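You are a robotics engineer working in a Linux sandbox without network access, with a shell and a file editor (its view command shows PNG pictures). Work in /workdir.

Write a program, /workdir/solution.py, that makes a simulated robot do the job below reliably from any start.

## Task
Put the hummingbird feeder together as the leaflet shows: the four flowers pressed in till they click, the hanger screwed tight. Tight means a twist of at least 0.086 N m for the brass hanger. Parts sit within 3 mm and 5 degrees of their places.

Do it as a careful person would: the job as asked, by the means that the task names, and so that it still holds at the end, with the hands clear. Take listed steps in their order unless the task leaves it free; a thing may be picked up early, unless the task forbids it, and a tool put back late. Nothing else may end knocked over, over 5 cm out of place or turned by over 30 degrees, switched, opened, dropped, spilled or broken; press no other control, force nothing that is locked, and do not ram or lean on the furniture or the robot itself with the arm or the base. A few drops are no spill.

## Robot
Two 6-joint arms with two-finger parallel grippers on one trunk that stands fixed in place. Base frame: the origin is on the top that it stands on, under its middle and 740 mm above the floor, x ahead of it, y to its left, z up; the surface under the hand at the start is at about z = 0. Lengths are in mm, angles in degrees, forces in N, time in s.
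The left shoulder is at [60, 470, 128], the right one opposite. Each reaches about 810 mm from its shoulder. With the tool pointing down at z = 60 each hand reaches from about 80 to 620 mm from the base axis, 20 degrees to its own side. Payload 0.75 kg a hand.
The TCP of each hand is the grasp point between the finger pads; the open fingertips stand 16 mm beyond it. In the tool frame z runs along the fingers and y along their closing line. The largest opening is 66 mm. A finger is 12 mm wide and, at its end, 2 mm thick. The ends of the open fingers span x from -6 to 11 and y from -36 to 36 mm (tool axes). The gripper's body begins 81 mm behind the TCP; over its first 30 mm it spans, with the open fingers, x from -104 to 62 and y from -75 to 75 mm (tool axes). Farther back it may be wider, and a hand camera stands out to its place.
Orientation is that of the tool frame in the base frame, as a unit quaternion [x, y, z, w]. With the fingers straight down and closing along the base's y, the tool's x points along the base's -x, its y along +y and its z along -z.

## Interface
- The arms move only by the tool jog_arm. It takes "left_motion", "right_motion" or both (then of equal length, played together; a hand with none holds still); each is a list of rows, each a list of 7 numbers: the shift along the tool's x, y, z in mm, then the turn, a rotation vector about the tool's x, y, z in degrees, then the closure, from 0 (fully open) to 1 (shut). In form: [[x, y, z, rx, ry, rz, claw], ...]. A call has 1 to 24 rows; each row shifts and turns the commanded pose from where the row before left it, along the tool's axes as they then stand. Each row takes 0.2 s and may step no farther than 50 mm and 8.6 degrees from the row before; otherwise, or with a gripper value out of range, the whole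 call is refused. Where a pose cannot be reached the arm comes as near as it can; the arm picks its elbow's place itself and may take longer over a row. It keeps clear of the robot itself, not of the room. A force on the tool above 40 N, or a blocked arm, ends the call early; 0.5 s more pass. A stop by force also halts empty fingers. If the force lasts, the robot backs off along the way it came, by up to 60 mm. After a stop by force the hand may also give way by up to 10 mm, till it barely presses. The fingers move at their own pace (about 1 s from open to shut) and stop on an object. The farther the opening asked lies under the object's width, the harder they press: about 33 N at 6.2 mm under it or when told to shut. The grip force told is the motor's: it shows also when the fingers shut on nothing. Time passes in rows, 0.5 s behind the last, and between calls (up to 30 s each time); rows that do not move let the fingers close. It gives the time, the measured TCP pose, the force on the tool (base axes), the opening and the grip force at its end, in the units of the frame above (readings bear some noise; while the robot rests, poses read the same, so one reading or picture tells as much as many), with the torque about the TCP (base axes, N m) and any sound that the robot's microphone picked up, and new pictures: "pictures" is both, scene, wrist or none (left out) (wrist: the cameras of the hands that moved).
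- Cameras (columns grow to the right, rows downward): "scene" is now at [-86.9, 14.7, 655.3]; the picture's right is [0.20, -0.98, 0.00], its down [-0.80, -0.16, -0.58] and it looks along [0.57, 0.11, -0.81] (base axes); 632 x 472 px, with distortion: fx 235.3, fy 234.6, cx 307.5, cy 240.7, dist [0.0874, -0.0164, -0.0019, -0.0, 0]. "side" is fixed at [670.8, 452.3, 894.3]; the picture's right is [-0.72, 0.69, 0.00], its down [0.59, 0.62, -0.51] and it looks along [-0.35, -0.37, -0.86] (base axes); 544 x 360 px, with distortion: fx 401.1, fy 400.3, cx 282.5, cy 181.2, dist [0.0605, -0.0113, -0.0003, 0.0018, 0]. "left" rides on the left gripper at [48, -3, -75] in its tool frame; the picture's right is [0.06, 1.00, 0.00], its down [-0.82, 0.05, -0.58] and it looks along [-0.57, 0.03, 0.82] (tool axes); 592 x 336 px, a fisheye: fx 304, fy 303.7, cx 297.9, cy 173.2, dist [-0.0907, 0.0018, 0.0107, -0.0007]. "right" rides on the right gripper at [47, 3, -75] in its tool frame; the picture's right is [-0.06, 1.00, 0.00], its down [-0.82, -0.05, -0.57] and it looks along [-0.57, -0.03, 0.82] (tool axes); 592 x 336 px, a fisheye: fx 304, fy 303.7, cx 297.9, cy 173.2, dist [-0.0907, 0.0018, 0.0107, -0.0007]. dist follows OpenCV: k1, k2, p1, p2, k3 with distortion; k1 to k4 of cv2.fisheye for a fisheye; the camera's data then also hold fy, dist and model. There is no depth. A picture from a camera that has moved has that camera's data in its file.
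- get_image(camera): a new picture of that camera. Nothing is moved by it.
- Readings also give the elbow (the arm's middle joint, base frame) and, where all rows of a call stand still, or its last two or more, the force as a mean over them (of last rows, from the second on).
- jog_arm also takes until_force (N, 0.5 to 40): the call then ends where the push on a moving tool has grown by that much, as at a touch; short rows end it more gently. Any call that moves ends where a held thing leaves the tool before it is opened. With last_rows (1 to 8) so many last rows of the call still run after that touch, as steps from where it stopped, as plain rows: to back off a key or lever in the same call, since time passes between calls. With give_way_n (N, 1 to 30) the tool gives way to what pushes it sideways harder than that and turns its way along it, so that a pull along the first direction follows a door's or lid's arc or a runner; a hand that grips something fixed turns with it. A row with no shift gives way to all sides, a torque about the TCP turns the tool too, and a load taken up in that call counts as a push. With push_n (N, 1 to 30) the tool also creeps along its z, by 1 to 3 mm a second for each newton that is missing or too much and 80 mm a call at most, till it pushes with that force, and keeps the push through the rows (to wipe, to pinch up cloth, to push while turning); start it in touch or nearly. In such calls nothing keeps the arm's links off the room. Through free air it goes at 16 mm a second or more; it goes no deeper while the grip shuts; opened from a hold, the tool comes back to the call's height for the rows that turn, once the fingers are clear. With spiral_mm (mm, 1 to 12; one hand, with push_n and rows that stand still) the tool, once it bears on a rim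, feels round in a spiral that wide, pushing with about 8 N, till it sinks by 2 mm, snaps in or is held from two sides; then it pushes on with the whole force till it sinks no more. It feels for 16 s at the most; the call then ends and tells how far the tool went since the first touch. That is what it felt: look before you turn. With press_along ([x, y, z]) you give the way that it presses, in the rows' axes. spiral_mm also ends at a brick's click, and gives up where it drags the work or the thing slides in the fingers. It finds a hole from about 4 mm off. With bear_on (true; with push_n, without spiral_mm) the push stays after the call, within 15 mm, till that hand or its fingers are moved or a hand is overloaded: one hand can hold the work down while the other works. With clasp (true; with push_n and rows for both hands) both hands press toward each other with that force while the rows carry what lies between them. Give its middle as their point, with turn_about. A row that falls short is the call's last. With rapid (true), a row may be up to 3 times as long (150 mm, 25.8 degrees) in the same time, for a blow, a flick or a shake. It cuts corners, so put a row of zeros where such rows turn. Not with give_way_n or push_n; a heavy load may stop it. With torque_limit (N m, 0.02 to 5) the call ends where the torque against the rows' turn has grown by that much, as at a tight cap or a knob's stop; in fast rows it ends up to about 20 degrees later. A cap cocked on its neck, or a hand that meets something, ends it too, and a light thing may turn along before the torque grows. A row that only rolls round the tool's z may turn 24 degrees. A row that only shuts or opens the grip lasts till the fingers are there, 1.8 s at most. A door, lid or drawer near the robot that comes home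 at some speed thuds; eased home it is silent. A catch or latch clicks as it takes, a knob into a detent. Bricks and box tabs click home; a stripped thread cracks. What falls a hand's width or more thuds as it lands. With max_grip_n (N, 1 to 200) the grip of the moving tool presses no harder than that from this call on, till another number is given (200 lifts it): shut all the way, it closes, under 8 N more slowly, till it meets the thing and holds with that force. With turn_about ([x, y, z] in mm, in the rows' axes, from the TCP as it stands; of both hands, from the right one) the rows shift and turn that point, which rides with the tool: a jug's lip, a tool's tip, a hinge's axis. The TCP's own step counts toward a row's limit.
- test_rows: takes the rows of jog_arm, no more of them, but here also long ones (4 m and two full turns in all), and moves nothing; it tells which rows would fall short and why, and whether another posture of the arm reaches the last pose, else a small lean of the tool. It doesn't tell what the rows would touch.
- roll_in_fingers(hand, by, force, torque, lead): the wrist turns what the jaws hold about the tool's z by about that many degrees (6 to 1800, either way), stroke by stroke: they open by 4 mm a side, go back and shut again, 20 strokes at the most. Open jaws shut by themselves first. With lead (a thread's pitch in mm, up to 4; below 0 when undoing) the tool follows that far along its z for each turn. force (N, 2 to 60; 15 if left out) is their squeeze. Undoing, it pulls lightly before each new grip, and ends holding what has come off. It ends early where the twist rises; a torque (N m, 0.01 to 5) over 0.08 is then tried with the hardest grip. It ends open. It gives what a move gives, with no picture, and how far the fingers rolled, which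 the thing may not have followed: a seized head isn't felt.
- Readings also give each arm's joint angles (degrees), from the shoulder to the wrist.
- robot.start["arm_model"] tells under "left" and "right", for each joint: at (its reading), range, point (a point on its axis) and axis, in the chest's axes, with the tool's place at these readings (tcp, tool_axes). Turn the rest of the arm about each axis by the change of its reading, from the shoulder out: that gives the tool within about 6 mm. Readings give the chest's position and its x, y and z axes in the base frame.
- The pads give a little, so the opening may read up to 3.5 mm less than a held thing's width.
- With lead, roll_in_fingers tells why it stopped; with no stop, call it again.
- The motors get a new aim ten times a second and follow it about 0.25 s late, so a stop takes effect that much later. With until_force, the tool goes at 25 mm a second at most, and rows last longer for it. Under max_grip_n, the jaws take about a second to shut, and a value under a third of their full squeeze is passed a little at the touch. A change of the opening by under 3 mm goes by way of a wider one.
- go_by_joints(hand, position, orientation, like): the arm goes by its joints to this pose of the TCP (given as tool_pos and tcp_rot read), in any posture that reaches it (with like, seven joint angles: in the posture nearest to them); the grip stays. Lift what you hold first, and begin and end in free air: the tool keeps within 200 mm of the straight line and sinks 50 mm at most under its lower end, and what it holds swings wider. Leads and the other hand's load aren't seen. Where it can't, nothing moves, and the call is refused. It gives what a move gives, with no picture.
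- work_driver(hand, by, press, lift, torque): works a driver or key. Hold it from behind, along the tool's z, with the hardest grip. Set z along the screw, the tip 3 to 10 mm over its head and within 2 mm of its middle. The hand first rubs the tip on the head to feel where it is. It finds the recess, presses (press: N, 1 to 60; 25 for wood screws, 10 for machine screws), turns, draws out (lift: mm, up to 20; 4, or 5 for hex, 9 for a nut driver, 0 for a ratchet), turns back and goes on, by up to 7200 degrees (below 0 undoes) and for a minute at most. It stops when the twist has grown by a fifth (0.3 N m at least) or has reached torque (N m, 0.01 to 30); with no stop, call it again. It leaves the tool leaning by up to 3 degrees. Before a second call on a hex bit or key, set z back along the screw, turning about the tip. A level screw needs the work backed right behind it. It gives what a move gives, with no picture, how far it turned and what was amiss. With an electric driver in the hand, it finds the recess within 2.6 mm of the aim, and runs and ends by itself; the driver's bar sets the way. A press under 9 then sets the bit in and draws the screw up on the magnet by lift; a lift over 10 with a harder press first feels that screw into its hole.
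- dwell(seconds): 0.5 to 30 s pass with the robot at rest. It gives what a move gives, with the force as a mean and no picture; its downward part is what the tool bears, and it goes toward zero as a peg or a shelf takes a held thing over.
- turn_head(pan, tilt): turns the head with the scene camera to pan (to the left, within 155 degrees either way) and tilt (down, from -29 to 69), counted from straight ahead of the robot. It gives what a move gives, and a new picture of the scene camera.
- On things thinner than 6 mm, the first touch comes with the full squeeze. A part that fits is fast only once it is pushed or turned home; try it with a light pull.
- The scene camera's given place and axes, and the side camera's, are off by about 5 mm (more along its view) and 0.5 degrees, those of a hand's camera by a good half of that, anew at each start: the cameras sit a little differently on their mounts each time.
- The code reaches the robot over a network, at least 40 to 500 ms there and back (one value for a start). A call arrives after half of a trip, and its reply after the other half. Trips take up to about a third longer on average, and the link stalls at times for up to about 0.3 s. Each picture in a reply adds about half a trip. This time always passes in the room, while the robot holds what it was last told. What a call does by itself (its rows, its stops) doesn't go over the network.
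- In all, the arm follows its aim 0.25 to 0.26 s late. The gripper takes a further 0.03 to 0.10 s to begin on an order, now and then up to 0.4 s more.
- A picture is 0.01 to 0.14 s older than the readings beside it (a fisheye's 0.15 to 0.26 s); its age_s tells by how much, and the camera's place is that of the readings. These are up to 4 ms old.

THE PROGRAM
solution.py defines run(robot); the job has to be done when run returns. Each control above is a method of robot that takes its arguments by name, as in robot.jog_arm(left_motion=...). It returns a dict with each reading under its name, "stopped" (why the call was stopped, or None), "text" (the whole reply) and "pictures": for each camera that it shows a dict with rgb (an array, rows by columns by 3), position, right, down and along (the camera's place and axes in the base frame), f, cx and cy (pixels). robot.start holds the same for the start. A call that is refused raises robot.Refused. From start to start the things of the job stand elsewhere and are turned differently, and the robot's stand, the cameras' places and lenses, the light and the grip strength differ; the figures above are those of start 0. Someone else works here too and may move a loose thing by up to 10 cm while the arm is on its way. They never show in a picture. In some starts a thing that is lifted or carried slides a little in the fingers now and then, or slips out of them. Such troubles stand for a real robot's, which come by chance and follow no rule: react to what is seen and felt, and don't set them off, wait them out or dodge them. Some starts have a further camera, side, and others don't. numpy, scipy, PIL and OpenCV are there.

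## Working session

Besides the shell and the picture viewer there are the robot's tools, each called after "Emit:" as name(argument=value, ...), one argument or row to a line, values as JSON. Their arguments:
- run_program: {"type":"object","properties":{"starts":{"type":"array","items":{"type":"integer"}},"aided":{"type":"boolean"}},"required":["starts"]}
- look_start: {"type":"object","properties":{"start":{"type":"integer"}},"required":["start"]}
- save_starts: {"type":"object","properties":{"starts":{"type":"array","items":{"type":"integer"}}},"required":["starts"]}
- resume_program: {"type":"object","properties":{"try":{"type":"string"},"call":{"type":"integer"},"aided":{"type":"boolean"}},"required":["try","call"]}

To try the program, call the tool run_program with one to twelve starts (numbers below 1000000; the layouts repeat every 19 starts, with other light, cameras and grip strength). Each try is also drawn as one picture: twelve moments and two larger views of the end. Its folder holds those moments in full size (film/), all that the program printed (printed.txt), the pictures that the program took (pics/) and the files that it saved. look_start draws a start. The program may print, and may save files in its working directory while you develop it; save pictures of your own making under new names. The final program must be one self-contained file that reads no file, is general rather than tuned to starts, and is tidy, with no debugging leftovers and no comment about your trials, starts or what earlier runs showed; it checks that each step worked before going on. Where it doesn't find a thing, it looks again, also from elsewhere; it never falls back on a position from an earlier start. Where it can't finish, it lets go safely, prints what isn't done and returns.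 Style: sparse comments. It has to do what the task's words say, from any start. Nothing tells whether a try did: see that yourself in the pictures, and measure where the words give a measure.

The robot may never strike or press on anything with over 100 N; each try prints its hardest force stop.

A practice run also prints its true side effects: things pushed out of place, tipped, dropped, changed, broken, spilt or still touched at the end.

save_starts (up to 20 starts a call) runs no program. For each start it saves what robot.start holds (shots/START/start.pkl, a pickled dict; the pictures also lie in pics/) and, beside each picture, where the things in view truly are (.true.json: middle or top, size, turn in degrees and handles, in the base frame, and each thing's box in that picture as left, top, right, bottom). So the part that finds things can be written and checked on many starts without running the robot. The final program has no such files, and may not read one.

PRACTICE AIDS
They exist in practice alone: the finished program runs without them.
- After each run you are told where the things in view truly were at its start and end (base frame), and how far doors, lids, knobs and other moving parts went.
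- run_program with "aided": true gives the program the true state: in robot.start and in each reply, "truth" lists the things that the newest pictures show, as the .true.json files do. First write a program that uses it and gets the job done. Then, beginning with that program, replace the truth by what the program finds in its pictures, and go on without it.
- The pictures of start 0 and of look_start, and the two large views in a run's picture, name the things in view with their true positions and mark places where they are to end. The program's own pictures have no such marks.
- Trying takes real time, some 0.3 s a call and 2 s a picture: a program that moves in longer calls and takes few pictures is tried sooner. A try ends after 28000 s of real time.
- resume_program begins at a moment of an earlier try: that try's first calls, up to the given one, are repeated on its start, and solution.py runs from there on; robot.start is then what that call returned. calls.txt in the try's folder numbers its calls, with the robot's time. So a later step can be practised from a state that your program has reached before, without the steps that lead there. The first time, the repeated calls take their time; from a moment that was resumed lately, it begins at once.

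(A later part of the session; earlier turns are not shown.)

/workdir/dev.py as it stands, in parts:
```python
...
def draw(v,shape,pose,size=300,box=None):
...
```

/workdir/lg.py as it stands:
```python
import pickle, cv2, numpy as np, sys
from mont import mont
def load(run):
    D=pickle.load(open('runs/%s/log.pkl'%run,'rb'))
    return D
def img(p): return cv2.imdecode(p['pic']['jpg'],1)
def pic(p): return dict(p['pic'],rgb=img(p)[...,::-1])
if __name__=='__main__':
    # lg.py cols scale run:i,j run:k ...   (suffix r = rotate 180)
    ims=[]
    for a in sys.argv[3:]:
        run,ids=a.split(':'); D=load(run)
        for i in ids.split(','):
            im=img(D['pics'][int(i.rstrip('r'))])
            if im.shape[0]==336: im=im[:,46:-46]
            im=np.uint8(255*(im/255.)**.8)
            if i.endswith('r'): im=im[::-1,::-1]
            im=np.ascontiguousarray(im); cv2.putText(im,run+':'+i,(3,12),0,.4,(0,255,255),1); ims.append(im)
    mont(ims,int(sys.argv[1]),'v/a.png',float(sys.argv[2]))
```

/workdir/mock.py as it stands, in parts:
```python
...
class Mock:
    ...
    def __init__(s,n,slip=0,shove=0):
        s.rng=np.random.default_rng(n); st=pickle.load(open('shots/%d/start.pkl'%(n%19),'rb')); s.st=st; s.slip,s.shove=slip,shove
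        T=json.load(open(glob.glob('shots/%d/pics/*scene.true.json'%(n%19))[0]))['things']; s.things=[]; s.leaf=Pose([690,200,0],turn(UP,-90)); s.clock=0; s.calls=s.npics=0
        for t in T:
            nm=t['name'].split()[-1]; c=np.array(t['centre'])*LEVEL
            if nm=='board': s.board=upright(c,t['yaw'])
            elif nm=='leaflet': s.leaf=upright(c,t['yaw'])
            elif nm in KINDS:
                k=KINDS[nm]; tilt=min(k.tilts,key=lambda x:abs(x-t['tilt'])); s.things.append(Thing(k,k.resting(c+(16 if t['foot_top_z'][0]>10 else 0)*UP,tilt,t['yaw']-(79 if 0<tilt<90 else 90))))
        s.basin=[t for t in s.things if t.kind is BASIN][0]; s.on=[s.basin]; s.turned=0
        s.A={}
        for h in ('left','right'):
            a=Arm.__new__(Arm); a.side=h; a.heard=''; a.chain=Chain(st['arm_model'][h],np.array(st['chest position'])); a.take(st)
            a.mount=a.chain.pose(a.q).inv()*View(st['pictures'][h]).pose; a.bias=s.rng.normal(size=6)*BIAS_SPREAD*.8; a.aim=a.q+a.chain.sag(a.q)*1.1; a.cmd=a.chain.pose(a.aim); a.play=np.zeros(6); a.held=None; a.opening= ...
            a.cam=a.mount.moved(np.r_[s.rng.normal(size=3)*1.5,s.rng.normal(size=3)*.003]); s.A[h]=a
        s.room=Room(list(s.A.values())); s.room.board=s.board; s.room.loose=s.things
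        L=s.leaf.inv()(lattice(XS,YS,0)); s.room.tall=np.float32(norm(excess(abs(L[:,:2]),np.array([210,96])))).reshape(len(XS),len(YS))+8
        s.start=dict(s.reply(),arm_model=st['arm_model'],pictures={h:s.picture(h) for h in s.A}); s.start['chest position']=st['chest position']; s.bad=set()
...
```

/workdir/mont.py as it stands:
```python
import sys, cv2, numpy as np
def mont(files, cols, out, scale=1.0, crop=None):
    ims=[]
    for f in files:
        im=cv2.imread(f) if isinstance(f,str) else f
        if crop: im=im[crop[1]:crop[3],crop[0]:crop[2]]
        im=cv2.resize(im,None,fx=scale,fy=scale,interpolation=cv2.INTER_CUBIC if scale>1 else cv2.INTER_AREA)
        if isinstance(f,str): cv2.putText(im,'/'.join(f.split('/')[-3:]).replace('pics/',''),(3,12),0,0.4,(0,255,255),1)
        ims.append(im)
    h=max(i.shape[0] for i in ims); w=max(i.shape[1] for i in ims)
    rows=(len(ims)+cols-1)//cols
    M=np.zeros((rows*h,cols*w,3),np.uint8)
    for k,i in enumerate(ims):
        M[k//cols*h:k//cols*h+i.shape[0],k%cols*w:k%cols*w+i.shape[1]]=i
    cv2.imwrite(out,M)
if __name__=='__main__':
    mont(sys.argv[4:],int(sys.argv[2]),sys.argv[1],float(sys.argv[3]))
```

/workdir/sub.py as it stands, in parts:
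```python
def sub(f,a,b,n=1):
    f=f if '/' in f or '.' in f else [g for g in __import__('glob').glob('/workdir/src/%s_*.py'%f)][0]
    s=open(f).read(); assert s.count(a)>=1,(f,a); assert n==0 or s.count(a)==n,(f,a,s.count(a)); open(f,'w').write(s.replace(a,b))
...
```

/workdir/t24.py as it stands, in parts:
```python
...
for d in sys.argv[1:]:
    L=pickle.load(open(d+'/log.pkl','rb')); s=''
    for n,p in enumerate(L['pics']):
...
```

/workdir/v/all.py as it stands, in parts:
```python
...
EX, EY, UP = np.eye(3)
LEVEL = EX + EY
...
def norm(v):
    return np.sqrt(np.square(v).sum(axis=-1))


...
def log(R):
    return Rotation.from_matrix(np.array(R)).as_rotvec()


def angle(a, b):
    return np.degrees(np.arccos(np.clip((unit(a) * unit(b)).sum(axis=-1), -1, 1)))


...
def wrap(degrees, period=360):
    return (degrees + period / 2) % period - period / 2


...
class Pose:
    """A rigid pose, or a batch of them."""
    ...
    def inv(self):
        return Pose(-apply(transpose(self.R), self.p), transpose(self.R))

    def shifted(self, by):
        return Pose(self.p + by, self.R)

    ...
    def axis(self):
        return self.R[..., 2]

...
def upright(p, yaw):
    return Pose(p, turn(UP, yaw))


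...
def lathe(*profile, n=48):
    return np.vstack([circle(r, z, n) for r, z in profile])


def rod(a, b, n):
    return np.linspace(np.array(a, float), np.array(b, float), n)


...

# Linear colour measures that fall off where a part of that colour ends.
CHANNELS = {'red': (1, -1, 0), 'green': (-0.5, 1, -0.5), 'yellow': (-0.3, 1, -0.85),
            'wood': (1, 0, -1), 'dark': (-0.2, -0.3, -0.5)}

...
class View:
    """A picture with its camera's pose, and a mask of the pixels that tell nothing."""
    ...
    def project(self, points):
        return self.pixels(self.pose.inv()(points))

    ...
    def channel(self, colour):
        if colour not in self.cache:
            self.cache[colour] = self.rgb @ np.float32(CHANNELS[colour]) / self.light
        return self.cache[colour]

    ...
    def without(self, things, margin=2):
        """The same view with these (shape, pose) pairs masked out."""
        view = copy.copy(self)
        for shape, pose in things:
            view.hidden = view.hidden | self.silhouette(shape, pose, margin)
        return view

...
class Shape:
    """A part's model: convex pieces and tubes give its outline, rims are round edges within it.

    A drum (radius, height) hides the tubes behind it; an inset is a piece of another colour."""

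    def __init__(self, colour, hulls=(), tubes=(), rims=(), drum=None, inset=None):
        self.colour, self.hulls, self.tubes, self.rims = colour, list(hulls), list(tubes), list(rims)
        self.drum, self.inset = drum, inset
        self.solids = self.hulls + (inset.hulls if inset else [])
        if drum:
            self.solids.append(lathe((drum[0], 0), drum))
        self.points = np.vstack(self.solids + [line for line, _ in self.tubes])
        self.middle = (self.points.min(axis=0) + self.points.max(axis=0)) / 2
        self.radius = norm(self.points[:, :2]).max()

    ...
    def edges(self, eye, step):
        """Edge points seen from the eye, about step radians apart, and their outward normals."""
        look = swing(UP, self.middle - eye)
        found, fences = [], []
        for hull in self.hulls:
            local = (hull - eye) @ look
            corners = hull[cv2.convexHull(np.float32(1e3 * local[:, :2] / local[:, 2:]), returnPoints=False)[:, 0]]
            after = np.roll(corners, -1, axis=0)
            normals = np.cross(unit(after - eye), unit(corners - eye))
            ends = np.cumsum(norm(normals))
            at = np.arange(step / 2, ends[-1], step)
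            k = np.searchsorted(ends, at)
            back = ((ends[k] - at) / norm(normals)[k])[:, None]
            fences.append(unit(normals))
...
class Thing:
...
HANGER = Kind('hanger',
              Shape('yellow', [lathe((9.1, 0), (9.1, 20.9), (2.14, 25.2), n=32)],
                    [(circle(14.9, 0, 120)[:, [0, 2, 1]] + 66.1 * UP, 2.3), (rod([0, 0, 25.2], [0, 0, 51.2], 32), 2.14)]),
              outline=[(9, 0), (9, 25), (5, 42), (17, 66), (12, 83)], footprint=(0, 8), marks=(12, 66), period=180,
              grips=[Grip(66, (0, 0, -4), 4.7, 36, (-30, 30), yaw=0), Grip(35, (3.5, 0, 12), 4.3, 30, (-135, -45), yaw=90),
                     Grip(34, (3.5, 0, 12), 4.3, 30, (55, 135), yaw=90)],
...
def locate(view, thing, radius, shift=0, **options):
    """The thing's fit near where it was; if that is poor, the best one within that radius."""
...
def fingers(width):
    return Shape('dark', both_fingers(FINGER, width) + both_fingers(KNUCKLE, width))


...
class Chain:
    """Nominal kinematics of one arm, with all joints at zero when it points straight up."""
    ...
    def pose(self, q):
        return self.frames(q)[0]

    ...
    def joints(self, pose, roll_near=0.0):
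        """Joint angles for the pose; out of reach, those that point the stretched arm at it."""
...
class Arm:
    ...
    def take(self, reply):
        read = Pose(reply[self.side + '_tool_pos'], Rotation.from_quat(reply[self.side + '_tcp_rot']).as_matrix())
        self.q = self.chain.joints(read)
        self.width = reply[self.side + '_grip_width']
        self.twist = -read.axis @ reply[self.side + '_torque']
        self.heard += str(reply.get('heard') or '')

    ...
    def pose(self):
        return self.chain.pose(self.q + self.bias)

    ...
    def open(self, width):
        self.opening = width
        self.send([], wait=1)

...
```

```bash
cd /workdir && cat sub.py && cat > t25.py <<'E'
# hanger views: crops sorted by the angle off its axis
from dev import *
ims=[]
for d in ('runs/014_start101','runs/014_start103','runs/014_start116','runs/014_start118'):
    L=pickle.load(open(d+'/log.pkl','rb'))
    for n,e in enumerate(L['pics']):
        f=[f for f in e['fits'] if f[0]=='hanger']
        if not f: continue
        name,P,V,share,count=f[-1]; P=Pose(**P); v=View(pic(e)); v.pose=Pose(**V)
        if P.tilt>10 or e['r'].get(e['h']+'_grip_width',66)<10: continue
        a=angle(P.inv()(v.pose.p)-20*UP,UP)
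        c=v.project(P(14*UP)); w=50*304/norm(v.pose.p-P(14*UP))
        s=180/w; M=np.array([[s,0,90-s*c[0]],[0,s,90-s*c[1]]])
        im=cv2.warpAffine(np.uint8(255*(np.clip(v.rgb[...,::-1],0,255)/255)**.8),M,(180,180),flags=cv2.INTER_CUBIC)
        ch=cv2.warpAffine(np.uint8(np.clip(v.channel('yellow')*900+80,0,255)),M,(180,180),flags=cv2.INTER_CUBIC)
        cv2.putText(im,'%s %d a%.0f'%(d[-3:],n,a),(3,14),0,.5,(255,255,255),1)
        ims.append((a,np.vstack([im,np.dstack([ch]*3)])))
ims.sort(key=lambda x:x[0]); print(len(ims),[int(a) for a,_ in ims])
A=np.array([a for a,_ in ims]); pick=sorted(set(int(np.argmin(abs(A-t))) for t in np.r_[np.arange(5,62,1.6),70,80]))[:30]
ims=[ims[i][1] for i in pick]; ims+=[ims[0]*0]*(-len(ims)%10)
cv2.imwrite('v/s.png',np.vstack([np.hstack(ims[i:i+10]) for i in range(0,len(ims),10)]))
E
python3 t25.py
```

```text
def sub(f,a,b,n=1):
    f=f if '/' in f or '.' in f else [g for g in __import__('glob').glob('/workdir/src/%s_*.py'%f)][0]
    s=open(f).read(); assert s.count(a)>=1,(f,a); assert n==0 or s.count(a)==n,(f,a,s.count(a)); open(f,'w').write(s.replace(a,b))
def between(f,a,b,new):
    f=[g for g in __import__('glob').glob('/workdir/src/%s_*.py'%f)][0]
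    s=open(f).read(); assert s.count(a)==1,(f,a,s.count(a)); i=s.index(a); j=s.index(b,i+1) if b else len(s); open(f,'w').write(s[:i]+new+s[j:])
86 [12, 12, 13, 13, 13, 13, 14, 14, 14, 15, 15, 15, 15, 15, 16, 16, 16, 16, 17, 17, 18, 18, 18, 18, 19, 19, 19, 19, 20, 20, 20, 20, 20, 20, 21, 21, 21, 22, 23, 23, 24, 25, 31, 32, 32, 32, 32, 32, 32, 32, 33, 33, 36, 37, 38, 40, 65, 69, 69, 70, 71, 72, 73, 74, 74, 74, 74, 74, 74, 74, 75, 75, 75, 75, 75, 75, 75, 76, 76, 76, 77, 77, 77, 77, 77, 84]
```

View /workdir/v/s.png

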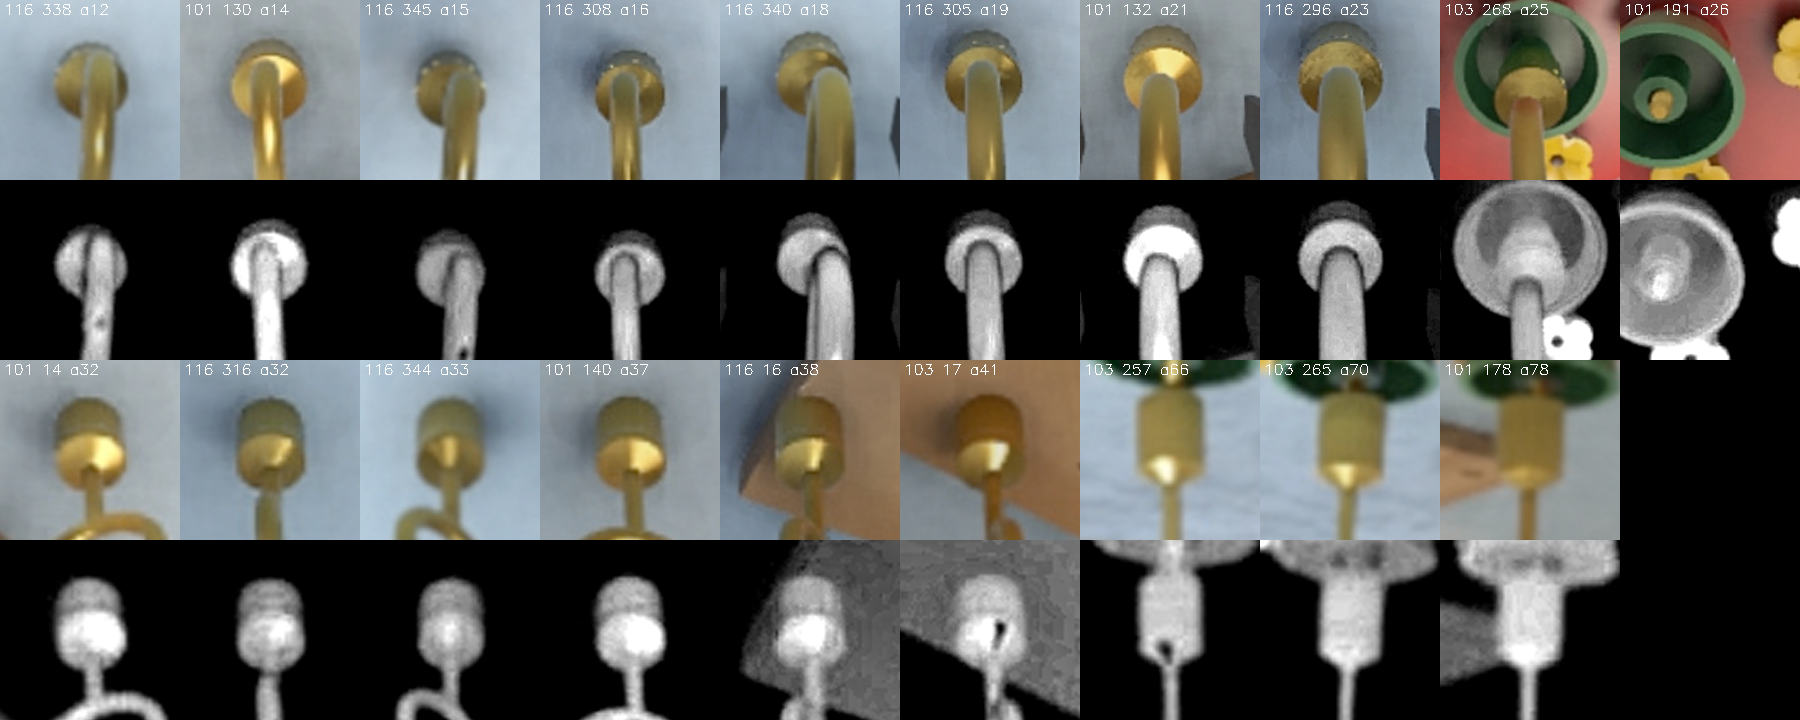

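```bash
cd /workdir && cp -r src old/src_014
python3 - <<'E'
from sub import *
sub('b',"""# Linear colour measures that fall off where a part of that colour ends.
CHANNELS = {'red': (1, -1, 0), 'green': (-0.5, 1, -0.5), 'yellow': (-0.3, 1, -0.85),
            'wood': (1, 0, -1), 'dark': (-0.2, -0.3, -0.5)}""","""# Linear colour measures; the least of them falls off where a part of that colour ends.
CHANNELS = {'red': [(1, -1, 0)], 'green': [(-0.5, 1, -0.5)], 'yellow': [(-0.3, 1, -0.85), (0.45, 0, -0.45)],
            'wood': [(1, 0, -1)], 'dark': [(-0.2, -0.3, -0.5)]}""")
sub('b',"self.cache[colour] = self.rgb @ np.float32(CHANNELS[colour]) / self.light","self.cache[colour] = np.min([self.rgb @ np.float32(mix) for mix in CHANNELS[colour]], axis=0) / self.light")
sub('b',"""    A drum (radius, height) hides the tubes behind it; an inset is a piece of another colour.\"\"\"

    def __init__(self, colour, hulls=(), tubes=(), rims=(), drum=None, inset=None):""","""    A drum (radius, height) hides the tubes behind it; an inset is a piece of another colour.
    Of a polished part only the top keeps its colour when seen from above.\"\"\"

    def __init__(self, colour, hulls=(), tubes=(), rims=(), drum=None, inset=None, top=None):""")
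sub('b',"self.drum, self.inset = drum, inset","self.drum, self.inset, self.top = drum, inset, top")
sub('b',"        for hull in self.hulls:\n            local","        for hull in self.top if self.top and angle(eye - self.top[0][0] * UP, UP) < 28 else self.hulls:\n            local")
sub('c',"(rod([0, 0, 25.2], [0, 0, 51.2], 32), 2.14)]),","(rod([0, 0, 25.2], [0, 0, 51.2], 32), 2.14)],\n                    top=[lathe((9.1, 20.9), (2.14, 25.2), n=32)]),")
E
cat >> dev.py <<'E'
def read_pose(r,h): return Pose(r[h+'_tool_pos'],Rotation.from_quat(r[h+'_tcp_rot']).as_matrix())
def logged_view(L,n):
    """view with the pose from the readings, the hand's pose, fingers masked"""
    e=L['pics'][n]; h=e['h']; ch=L.setdefault('ch'+h,None) or Chain(L['start']['arm_model'][h],np.array(L['start']['chest position'])); L['ch'+h]=ch
    v=View(pic(e)); hand=ch.pose(ch.joints(read_pose(e['r'],h))+e['bias'][h]); v.pose=hand*Pose(**e['mount'][h])
    return v.without([(fingers(e['r'][h+'_grip_width']),hand)]),hand
def truth_of(e,name,near=None):
    t=[t for t in e['truth'] or [] if t['name'].endswith(name)]
    return min(t,key=lambda t:0 if near is None else norm(np.array(t['centre'])-near)) if t else None
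E
cat > t26.py <<'E'
from dev import *
ims=[]
for d in ('runs/014_start101','runs/014_start103','runs/014_start116'):
    L=pickle.load(open(d+'/log.pkl','rb')); ref=None
    for n,e in enumerate(L['pics']):
        f=[f for f in e['fits'] if f[0]=='hanger']; t=truth_of(e,'hanger')
        if not f or not t or t['tilt']>3 or e['r'][e['h']+'_grip_width']<10 or t['centre'][2]>70: continue
        v,hand=logged_view(L,n); T=upright(np.r_[t['centre'][:2],t['foot_top_z'][0]],t['yaw'])
        a=angle(T.inv()(v.pose.p)-20*UP,UP)
        F=locate(v,Thing(HANGER,T if a>28 or ref is None else T.shifted(ref)),25,slack=(15,15,float(sys.argv[1])),tilt=float(sys.argv[2]),yaw=8)
        if a>28: ref=(F.pose.p-T.p)*LEVEL
        print(d[-3:],n,'a%.0f'%a,'%.2f/%d'%(F.share,F.count),'ring',F.pose(66*UP)-T(66*UP)-(ref if ref is not None else 0),'t%.1f y%.1f'%(F.pose.tilt,wrap(F.pose.yaw-T.yaw,180)),'old %.2f'%f[-1][3])
        if F.share<.75 or n%5==0: z=draw(v,HANGER.shape,F.pose,240); cv2.putText(z,'%d %.2f'%(n,F.share),(3,14),0,.5,(255,255,255),1); ims.append(z)
ims=ims[:24]; ims+=[ims[0]*0]*(-len(ims)%8)
cv2.imwrite('v/s.png',np.vstack([np.hstack(ims[i:i+8]) for i in range(0,len(ims),8)]))
E
python3 t26.py 6 1.5
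```

```text
101 14 a31 0.98/95 ring [-0.28  0.4   1.07] t0.4 y-0.4 old 0.99
101 130 a15 0.97/72 ring [-3.11  3.42  7.56] t0.4 y-0.8 old 0.81
101 131 a18 0.93/108 ring [-2.05  3.24  4.47] t0.3 y-0.6 old 0.70
101 132 a20 0.88/97 ring [-2.03  3.33  4.87] t0.5 y0.2 old 0.59
101 140 a36 1.00/120 ring [-0.03 -0.01  1.12] t0.0 y-1.0 old 0.99
101 141 a14 0.95/60 ring [ 1.23 -1.78  7.14] t1.2 y-1.2 old 0.75
101 142 a17 0.94/81 ring [ 0.71 -1.33  4.55] t1.1 y-0.6 old 0.69
101 143 a20 0.66/74 ring [ 0.71 -1.4   4.27] t1.2 y-1.5 old 0.65
103 17 a41 0.89/66 ring [0.14 0.67 0.16] t0.6 y-1.4 old 0.92
103 243 a17 0.86/50 ring [-3.51  1.51  8.61] t1.5 y-2.1 old 0.79
103 244 a20 0.87/69 ring [-3.05  1.65  6.25] t1.4 y-1.8 old 0.60
103 245 a23 0.86/91 ring [-2.03  2.07  6.09] t0.6 y-1.5 old 0.74
103 249 a39 0.98/84 ring [-0.36  0.46  0.01] t0.5 y-1.2 old 1.00
103 250 a15 0.93/68 ring [-1.95 -0.27  5.65] t0.9 y-1.4 old 0.86
103 251 a18 0.98/82 ring [-2.19  0.01  4.55] t0.9 y-0.8 old 0.79
103 252 a22 0.96/95 ring [-2.66 -0.45  4.36] t1.4 y-1.2 old 0.81
116 16 a37 0.88/87 ring [0.31 0.19 0.43] t0.3 y0.5 old 0.90
116 287 a15 0.93/71 ring [-0.54 -1.53  4.64] t0.4 y-1.1 old 0.84
116 288 a19 0.87/84 ring [-0.58 -0.92  4.67] t0.1 y0.6 old 0.67
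116 289 a20 0.92/125 ring [-0.69 -0.99  3.93] t0.4 y0.1 old 0.62
116 293 a31 1.00/55 ring [-0.09 -0.22  3.61] t0.2 y-0.3 old 1.00
116 294 a15 1.00/80 ring [0.17 0.53 6.82] t0.1 y0.0 old 0.75
116 295 a17 0.98/90 ring [0.27 1.28 5.67] t0.3 y-0.3 old 0.55
116 296 a19 0.92/98 ring [0.25 1.02 4.53] t0.9 y-0.3 old 0.33
116 298 a32 1.00/57 ring [ 0.01 -0.04  2.19] t0.0 y-0.2 old 0.98
116 299 a15 1.00/64 ring [-0.97 -0.25  6.39] t0.8 y-0.3 old 0.82
116 300 a18 0.97/107 ring [-0.61  0.57  6.41] t0.4 y0.2 old 0.69
116 301 a20 0.97/104 ring [-0.76 -0.13  4.91] t0.9 y-0.1 old 0.36
116 303 a32 1.00/57 ring [-0.04 -0.06  2.68] t0.1 y-0.4 old 1.00
116 304 a15 1.00/79 ring [-0.9  -0.33  6.65] t0.5 y-0.3 old 0.72
116 305 a16 1.00/88 ring [-0.79 -0.04  5.08] t1.1 y-0.3 old 0.46
116 307 a31 0.93/53 ring [0.2  0.4  1.64] t0.4 y-0.2 old 1.00
116 308 a15 1.00/64 ring [-1.29 -0.82  7.13] t0.9 y-0.5 old 0.82
116 309 a18 0.97/83 ring [-0.84 -0.16  6.2 ] t0.1 y-0.3 old 0.52
116 311 a32 0.98/57 ring [-0.04  0.12  4.17] t0.1 y-0.4 old 0.98
116 312 a15 1.00/79 ring [0.21 1.25 5.95] t0.1 y0.1 old 0.63
116 313 a17 0.95/84 ring [0.17 1.59 5.9 ] t0.3 y-0.3 old 0.67
116 314 a18 0.93/99 ring [0.27 1.83 4.84] t0.6 y-0.2 old 0.36
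116 316 a32 1.00/57 ring [ 0.12 -0.1   3.02] t0.1 y-0.6 old 1.00
116 317 a15 1.00/68 ring [-0.43 -0.13  6.64] t0.9 y-0.1 old 0.81
116 318 a18 0.96/106 ring [0.08 0.63 6.46] t0.5 y0.0 old 0.66
116 319 a19 0.95/97 ring [-0.19  0.39  5.02] t0.6 y-0.3 old 0.62
116 330 a33 1.00/79 ring [-0.29 -0.06 -1.65] t0.3 y0.4 old 1.00
116 331 a13 0.96/70 ring [-1.94  2.76  4.02] t0.6 y0.5 old 0.86
116 332 a16 0.96/82 ring [-2.13  3.65  3.83] t1.4 y0.5 old 0.74
116 333 a18 0.93/115 ring [-1.75  1.98  3.52] t0.8 y-0.3 old 0.70
116 337 a33 0.97/111 ring [-0.3  -0.23  1.09] t0.3 y0.4 old 0.97
116 338 a12 0.88/50 ring [-2.57 -1.23  3.7 ] t0.9 y1.1 old 0.72
116 339 a15 0.91/80 ring [-2.44 -1.59  3.42] t1.0 y0.5 old 0.74
116 340 a18 0.90/98 ring [-1.89 -1.1   1.72] t0.6 y0.2 old 0.72
116 344 a33 1.00/105 ring [-0.39 -0.35  0.47] t0.5 y0.3 old 1.00
116 345 a16 0.95/57 ring [ 1.05 -1.35  5.01] t1.3 y-0.0 old 0.82
116 346 a20 0.95/82 ring [ 0.77 -1.26  4.03] t1.1 y0.2 old 0.72
116 347 a22 0.99/141 ring [ 0.71 -1.6   4.27] t1.1 y0.4 old 0.75
```

```bash
cd /workdir; ls; wc -l src/*.py; cat src/a_geom.py src/d_arm.py
```

```text
__pycache__
an1.py
build.sh
dev.py
exp
kin.py
lg.py
mk.sh
mock.py
mont.py
obs.pkl
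old
pics
plot.py
runs
shots
show.py
shp.py
solution.py
src
start0
sub.py
summ.py
t1.py
t10.py
t11.py
t12.py
t13.py
t14.py
t15.py
t16.py
t17.py
t18.py
t19.py
t2.py
t20.py
t21.py
t22.py
t23.py
t24.py
t25.py
t26.py
t3.py
t4.py
t5.py
t6.py
t7.py
t8.py
t9.py
v
  145 src/a_geom.py
  287 src/b_vision.py
  142 src/c_parts.py
  301 src/d_arm.py
  302 src/e_room.py
  102 src/f_plan.py
  379 src/g_job.py
 1658 total
"""Assembles the hummingbird feeder: cover, four flowers, ant guard cup, brass hanger."""
import copy
from dataclasses import dataclass

import cv2
import numpy as np
from scipy import ndimage
from scipy.spatial import cKDTree
from scipy.spatial.transform import Rotation

EX, EY, UP = np.eye(3)
LEVEL = EX + EY
SKEW = np.cross(np.eye(3), np.eye(3)[:, None]).reshape(3, 9)


class Setback(Exception):
    """A step did not go as planned; the job looks round again and replans."""


# ---------------------------------------------------------------- geometry

def norm(v):
    return np.sqrt(np.square(v).sum(axis=-1))


def unit(v):
    return np.asarray(v, float) / (norm(v)[..., None] + 1e-30)


def apply(R, v):
    return (R @ np.asarray(v, float)[..., None])[..., 0]


def transpose(R):
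    return np.swapaxes(R, -1, -2)


def turn(axis, degrees):
    K = (unit(axis) @ SKEW).reshape(np.shape(axis)[:-1] + (3, 3))
    a = np.radians(degrees)[..., None, None]
    return np.eye(3) + np.sin(a) * K + (1 - np.cos(a)) * (K @ K)


def exp(rotvec):
    return turn(rotvec, np.degrees(norm(rotvec)))


def log(R):
    return Rotation.from_matrix(np.array(R)).as_rotvec()


def angle(a, b):
    return np.degrees(np.arccos(np.clip((unit(a) * unit(b)).sum(axis=-1), -1, 1)))


def swing(a, b):
    """The smallest rotation that takes direction a to direction b."""
    return turn(np.cross(a, unit(b) + [1e-9, 2e-9, 0]), angle(a, b))


def heading(v):
    return np.degrees(np.arctan2(v[..., 1], v[..., 0]))


def wrap(degrees, period=360):
    return (degrees + period / 2) % period - period / 2


def excess(value, limit=0):
    return np.maximum(value - limit, 0)


def combinations(*values):
    return [grid.ravel() for grid in np.meshgrid(*values, indexing='ij')]


class Pose:
    """A rigid pose, or a batch of them."""

    def __init__(self, p=(0, 0, 0), R=np.eye(3)):
        self.p, self.R = np.asarray(p, float), np.asarray(R, float)
        if self.p.shape[:-1] != self.R.shape[:-2]:
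            batch = np.broadcast_shapes(self.p.shape[:-1], self.R.shape[:-2])
            self.p, self.R = np.broadcast_to(self.p, batch + (3,)), np.broadcast_to(self.R, batch + (3, 3))

    def __len__(self):
        return len(self.p)

    def __getitem__(self, index):
        return Pose(self.p[index], self.R[index])

    def __mul__(self, other):
        return Pose(apply(self.R, other.p) + self.p, self.R @ other.R)

    def __call__(self, points):
        points = np.asarray(points, float)
        return points @ transpose(self.R) + (self.p[..., None, :] if points.ndim > 1 else self.p)

    def inv(self):
        return Pose(-apply(transpose(self.R), self.p), transpose(self.R))

    def shifted(self, by):
        return Pose(self.p + by, self.R)

    def backed(self, by):
        return self.shifted(-by * self.axis)

    def error_to(self, other):
        return np.concatenate([other.p - self.p, log(other.R @ transpose(self.R))], axis=-1)

    def moved(self, step):
        return Pose(self.p + step[..., :3], exp(step[..., 3:]) @ self.R)

    @property
    def axis(self):
        return self.R[..., 2]

    @property
    def yaw(self):
        return heading(self.R[..., 0])

    @property
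    def tilt(self):
        return angle(self.axis, UP)


def upright(p, yaw):
    return Pose(p, turn(UP, yaw))


def circle(r, z=0.0, n=48):
    a = np.arange(n) * 2 * np.pi / n
    return np.c_[r * np.cos(a), r * np.sin(a), np.full(n, z)]


def lathe(*profile, n=48):
    return np.vstack([circle(r, z, n) for r, z in profile])


def rod(a, b, n):
    return np.linspace(np.array(a, float), np.array(b, float), n)


def lattice(xs, ys, zs):
    return np.stack(combinations(xs, ys, zs), axis=-1).astype(float)


# ---------------------------------------------------------------- arms

# By joint, in degrees: how far friction lets it trail its aim, how far it sags when stretched out, how far it may misread.
BAND = np.array([0.27, 0.5, 0.38, 0.07, 0.07, 0.28])
SAG = np.array([0.0, 1.55, 0.7, 0.3, 0.27, 0.0])
BIAS_SPREAD = np.array([1.2, 0.8, 0.8, 3.0, 2.0, 2.5])
STIFFNESS = np.array([43, 265, 227, 10.4, 37, 10.4]) * 1e3 * np.radians(1) ** 2
OPENING = 66.0
SIGHT = unit([-0.42, 0, 0.89])

# One finger in the tool frame, with y counted from its pad: the corners of its tip, then those of its root.
FINGER = np.array([[-1.2, 0, 16], [8.7, 0, 16], [8.7, 1.83, 16], [-1.2, 1.83, 16],
                   [-28.85, 7.7, -60], [17, 7.7, -40], [19.75, 26.65, -40], [-28.85, 26.65, -60]])
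KNUCKLE = lathe((10.6, 4), (10.6, 29), n=24)[:, [0, 2, 1]] + [14, 0, -46]


def hand_turn(yaw, lean=0.0):
    """Fingers down with the camera facing the way of yaw; lean swings the tips that way too."""
    return turn(UP, yaw) @ turn(EY, 180 - lean)


def both_fingers(points, width):
    return [(points + width / 2 * EY) * [1, side, 1] for side in (1, -1)]


def fingers(width):
    return Shape('dark', both_fingers(FINGER, width) + both_fingers(KNUCKLE, width))


def balls(points, radius):
    points = np.reshape(points, (-1, 3))
    return np.c_[points, np.full(len(points), radius)]


def hand_balls(*widths):
    """Balls (x, y, z, radius) that outline the hand at these openings."""
    edges = FINGER[:4] + np.reshape([0, 0.08, 0.17, 0.3, 0.5, 0.75, 1], (-1, 1, 1)) * (FINGER[4:] - FINGER[:4])
    body = [balls(lattice(np.linspace(-104, 62, 8), np.linspace(-75, 75, 7), -81), 10), balls([48, 0, -75], 27),
            balls(lattice(np.linspace(-104, 62, 4), np.linspace(-75, 75, 4), -125), 14), balls([0, 0, -190], 55)]
    return np.vstack(body + [balls(both_fingers(edges, width), 0) for width in widths]
                     + [balls(both_fingers(KNUCKLE.mean(axis=0), width), 16) for width in widths])


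class Chain:
    """Nominal kinematics of one arm, with all joints at zero when it points straight up."""

    def __init__(self, model, chest):
        points = np.array(model['point']) + chest
        self.shoulder = points[1]
        upper, fore = points[3] - points[1], points[5] - points[3]
        self.bend = angle(upper, UP) * np.sign(upper[:2] @ (upper + fore)[:2]) - model['at'][1]
        self.upper, self.fore, self.hand = norm(upper), norm(fore), norm(np.array(model['tcp']) + chest - points[5])
        self.low, self.high = np.delete(model['range'], 2, axis=0).T
        self.low[2] = self.bend + 3

    def frames(self, q):
        q = np.moveaxis(q, -1, 0)
        R1 = turn(UP, q[0])
        R3 = R1 @ turn(EY, q[1] + q[2])
        R5 = R3 @ turn(UP, q[3]) @ turn(EY, q[4])
        elbow = self.shoulder + self.upper * (R1 @ turn(EY, q[1] + self.bend))[..., 2]
        wrist = elbow + self.fore * R3[..., 2]
        axes = [UP, R1[..., 1], R1[..., 1], R3[..., 2], R5[..., 1], R5[..., 2]]
        points = [self.shoulder, self.shoulder, elbow, wrist, wrist, wrist]
        return Pose(wrist + self.hand * R5[..., 2], R5 @ turn(UP, q[5])), axes, points

    def pose(self, q):
        return self.frames(q)[0]

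    def jacobian(self, q, point):
        _, axes, points = self.frames(q)
        return np.radians(np.c_[np.cross(axes, point - np.array(points)), axes].T)

    def sag(self, q):
        pose, axes, points = self.frames(q)
        links = ((points[1] + points[2]) / 2, 0.8, 2), ((points[2] + points[3]) / 2, 0.9, 4), ((points[3] + pose.p) / 2, 0.9, 6)
        load = sum(mass * np.cross(axes, place - np.array(points))[:, 2] * (np.arange(6) < joints) for place, mass, joints in links)
        return SAG * load / [1, 1160, 495, 90, 90, 1]

    def joints(self, pose, roll_near=0.0):
        """Joint angles for the pose; out of reach, those that point the stretched arm at it."""
        wrist = pose.p - self.hand * pose.axis - self.shoulder
        a, b, d = self.upper, self.fore, norm(wrist)
        swivel = heading(wrist)
        lift = angle(wrist, UP) - np.degrees(np.arccos(np.clip((a * a + d * d - b * b) / (2 * a * d), -1, 1))) - self.bend
        elbow = np.degrees(np.arccos(np.clip((d * d - a * a - b * b) / (2 * a * b), -1, 1))) + self.bend
        W = transpose(turn(UP, swivel) @ turn(EY, lift + elbow)) @ pose.R
        roll = roll_near + wrap(180 - heading(W[..., 2, :]) - roll_near)
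        return np.stack([swivel, lift, elbow, heading(W[..., 2]), angle(W[..., 2], UP), roll], axis=-1)

    def allows(self, q, margin=0):
        return ((q > self.low + margin) & (q < self.high - margin)).all(axis=-1)

    def strain(self, pose):
        """A cost that grows toward the arm's limits and is infinite beyond."""
        q = self.joints(pose)
        cost = ((q[..., 3] / 60) ** 2 + (q[..., 5] / 100) ** 2 + (excess(45, q[..., 4]) / 12) ** 2
                + (excess(self.bend + 45, q[..., 2]) / 10) ** 2)
        return np.where(self.allows(q, np.array([20, 4, 21, 55, 7, 15])) & (q[..., 4] > 15), cost, np.inf)

    def within_reach(self, pose):
        wrist = pose.p - self.hand * pose.axis - self.shoulder
        reach = np.sqrt(excess((self.upper + self.fore - 6) ** 2, wrist[..., 2] ** 2))
        return pose.shifted(-unit(wrist * LEVEL) * excess(norm(wrist * LEVEL), reach)[..., None])


class Arm:
    """One arm. q is what its joints read, aim what they were told, and bias how far they truly lie from q."""

    def __init__(self, robot, side):
        self.robot, self.side = robot, side
        self.chain = Chain(robot.start['arm_model'][side], np.array(robot.start['chest position']))
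        self.home = Pose(self.chain.shoulder + [240, 0, 100], hand_turn(0))
        self.bias, self.trim, self.play = np.zeros((3, 6))
        self.opening, self.heard = OPENING, ''
        self.held = self.grip = self.in_hand = None
        self.take(robot.start)
        self.aim, self.in_step = self.q + self.chain.sag(self.q), False
        self.told_mount = self.mount = self.chain.pose(self.q).inv() * View(robot.start['pictures'][side]).pose

    def take(self, reply):
        read = Pose(reply[self.side + '_tool_pos'], Rotation.from_quat(reply[self.side + '_tcp_rot']).as_matrix())
        self.q = self.chain.joints(read)
        self.width = reply[self.side + '_grip_width']
        self.twist = -read.axis @ reply[self.side + '_torque']
        self.heard += str(reply.get('heard') or '')

    @property
    def pose(self):
        return self.chain.pose(self.q + self.bias)

    @property
    def holding(self):
        return self.opening == 0 and self.width > max(2, self.grip.width - 12)

    def balls(self):
        """The outline of the hand and what it holds, in the tool frame."""
        load = [balls(self.in_hand(lathe(*self.held.kind.outline, n=16)), 0)] if self.held else []
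        return np.vstack([hand_balls(max(self.width, self.opening))] + load)

    def rows_to(self, aim):
        rolls = np.array_equal(aim[:5], self.aim[:5])
        for n in range(1, 200):
            poses = self.chain.pose(np.linspace(self.aim, aim, n + 1))
            steps = poses[:-1].inv() * poses[1:]
            turns = np.degrees(log(steps.R))
            if norm(steps.p).max() < 42 and norm(turns).max() < (20 if rolls else 8):
                return np.c_[steps.p, turns].round(4).tolist()

    def send(self, aims, wait=2):
        """Runs the command through these joint angles, then lets some rows pass."""
        rows = []
        for aim in aims:
            rows += self.rows_to(aim)
            self.play, self.aim = np.clip(self.play + aim - self.aim, -BAND, BAND), aim
        rows = [row + [1 - self.opening / OPENING] for row in rows + [[0] * 6] * wait]
        for first in range(0, len(rows), 24):
            reply = self.robot.jog_arm(**{self.side + '_motion': rows[first:first + 24]})
            self.take(reply)
            if reply['stopped'] or 'out of reach' in reply['text']:
                self.aim = self.q + self.chain.sag(self.q) * ('now the measured one' not in reply['text'])
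                self.in_step = False
                raise Setback(f"the {self.side} arm stopped: {reply['stopped'] or 'out of reach'}")

    def resting_aim(self, q):
        return q + self.trim + self.chain.sag(q)

    def follow(self, path, wait=2, learn=True):
        """Leads the joints along the path, ahead of their friction and sag."""
        aims, play, last = [], self.play, self.q
        for q in path - self.bias:
            moved = abs(q - last) > 0.04
            play, last = np.where(moved, BAND * np.sign(q - last), play), np.where(moved, q, last)
            aims.append(self.resting_aim(q) + play)
        self.send(aims, wait)
        if learn:
            self.trim = self.trim + 0.5 * np.clip(path[-1] - self.bias - self.q, -0.8, 0.8)

    def line(self, pose, step=10, wait=2, learn=True):
        error = self.pose.error_to(pose)
        n = int(max(norm(error[:3]) / step, np.degrees(norm(error[3:])) / 5)) + 1
        path = self.chain.joints(self.pose.moved(np.linspace(0, error, n + 1)[1:]), self.q[5])
        if not self.chain.allows(path - self.bias).all() or abs(path[-1, 3] - self.q[3]) > 120:
            raise Setback(f'the {self.side} arm cannot reach')
        self.follow(path, wait, learn)

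    def settle(self, pose, within):
        for _ in range(3):
            error = self.pose.error_to(pose)
            if norm(error[:3]) > within or np.degrees(norm(error[3:])) > 2:
                self.line(pose)

    def turn_joints(self, change, rows=1):
        """Turns only these joints, so that the others stay stuck where they are."""
        slack = (BAND * np.sign(change) - self.play) * (change != 0)
        self.send(np.linspace(self.aim + slack, self.aim + slack + change, rows + 1)[1:])

    def nudge(self, point, shift):
        """Shifts a point that rides with the hand sideways by the two light wrist joints, which stick least."""
        goal, local = point + shift, self.pose.inv()(point)
        for _ in range(3):
            point = self.pose(local)
            if norm((goal - point)[:2]) < 0.3:
                break
            J = self.chain.jacobian(self.q + self.bias, point)[:2, 3:5]
            self.turn_joints(np.r_[0, 0, 0, np.linalg.solve(J.T @ J + 0.1 * np.eye(2), J.T @ (goal - point)[:2]), 0])

    def dip_per_degree(self, point):
        return self.chain.jacobian(self.q + self.bias, point)[:3, 1]

    def dip(self, point, depth):
        self.turn_joints(np.r_[0, -depth / self.dip_per_degree(point)[2], 0, 0, 0, 0], rows=4)

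    def pushing_aim(self, q, force):
        """The aim that makes the hand at q press straight down with that force."""
        return self.resting_aim(q) - force * self.chain.jacobian(q, self.chain.pose(q).p)[2] / STIFFNESS

    def press(self, force):
        self.send(np.linspace(self.aim, self.pushing_aim(self.q, force), 4)[1:], wait=1)

    def open(self, width):
        self.opening = width
        self.send([], wait=1)

    def go_home_by_joints(self):
        """Also makes the command known again after a stop."""
        aim = self.chain.joints(self.home)
        self.take(self.robot.go_by_joints(hand=self.side, position=self.home.p.tolist(), like=np.insert(aim, 2, 0).tolist(),
                                          orientation=Rotation.from_matrix(self.home.R).as_quat().tolist()))
        self.aim, self.trim, self.in_step = aim, np.zeros(6), True
        self.play = np.clip(aim - self.resting_aim(self.q), -BAND, BAND)

    def look(self):
        view = View(self.robot.get_image(camera=self.side)['pictures'][self.side])
        self.q = view.q = self.chain.joints(view.pose * self.told_mount.inv())
        view.pose = self.pose * self.mount
        return view.without([(fingers(self.width), self.pose)])

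    def find_fingers(self):
        """Sets the camera's place on the hand by where it sees the open fingers."""
        view = View(self.robot.get_image(camera=self.side)['pictures'][self.side])
        view.pose = self.told_mount
        view.hidden[:] = 255
        view.hidden[:215, 90:-90] = view.hidden[:300, 200:-200] = 0
        found = fit([view], fingers(self.width), Pose(), reach=24, slack=3, tilt=0.3, spin=0.3)
        if found.good(0.7):
            self.mount = found.pose.inv() * self.told_mount


class Calibration:
    """Learns both arms' joint biases from their views of big parts that stand on the table."""

    def __init__(self, arms):
        self.arms, self.places, self.sights = arms, [], []
        for arm in arms:
            arm.bias = np.zeros(6)

    def add(self, thing, sights):
        """Takes (arm, view, fit) triples of one moment; False if they contradict the earlier ones and are left out."""
        seen, kept = sights[0][2].pose, len(self.sights)
        if thing.place is None or norm((seen.p - thing.pose.p)[:2]) > 25:
            thing.place = len(self.places)
            self.places.append(np.array([*seen.p[:2], seen.yaw]))
        middle = Pose(thing.shape.middle)
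        for arm, view, found in sights:
            weight = np.linalg.inv(found.spread(view) + np.diag(np.square([0.5] * 3 + [0.003] * 3)))
            self.sights.append((arm, view.q, arm.mount * view.pose.inv() * found.pose * middle, middle, weight, thing.place))
        agreed = self.solve() < 250
        if not agreed:
            del self.sights[kept:]
            self.solve()
        for arm, view, _ in sights:
            view.pose = arm.chain.pose(view.q + arm.bias) * arm.mount
        return agreed

    def pose(self, place):
        return upright([*self.places[place][:2], 0], self.places[place][2])

    def solve(self):
        """Gives the worst view's squared misfit."""
        n = 12 + 3 * len(self.places)
        for _ in range(5):
            H, g, worst = np.diag(np.r_[np.tile(BIAS_SPREAD, 2) ** -2.0, np.full(n - 12, 1e-6)]), np.zeros(n), 0
            g[:12] = -H[:12, :12] @ np.concatenate([arm.bias for arm in self.arms])
            for arm, q, in_hand, middle, weight, place in self.sights:
                seen = arm.chain.pose(q + arm.bias) * in_hand
                error = seen.error_to(self.pose(place) * middle)
                J = np.zeros((6, n))
                first = 6 * self.arms.index(arm)
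                J[:, first:first + 6] = arm.chain.jacobian(q + arm.bias, seen.p)
                J[[0, 1, 5], 12 + 3 * place + np.arange(3)] = -1, -1, -np.radians(1)
                misfit = error @ weight @ error
                weighted = J.T @ weight / np.sqrt(1 + misfit / 20)
                H, g, worst = H + weighted @ J, g + weighted @ error, max(worst, misfit)
            step = np.linalg.solve(H, g)
            for k, arm in enumerate(self.arms):
                arm.bias = arm.bias + step[6 * k:6 * k + 6]
            self.places = [place + move for place, move in zip(self.places, step[12:].reshape(-1, 3))]
        return worst
```

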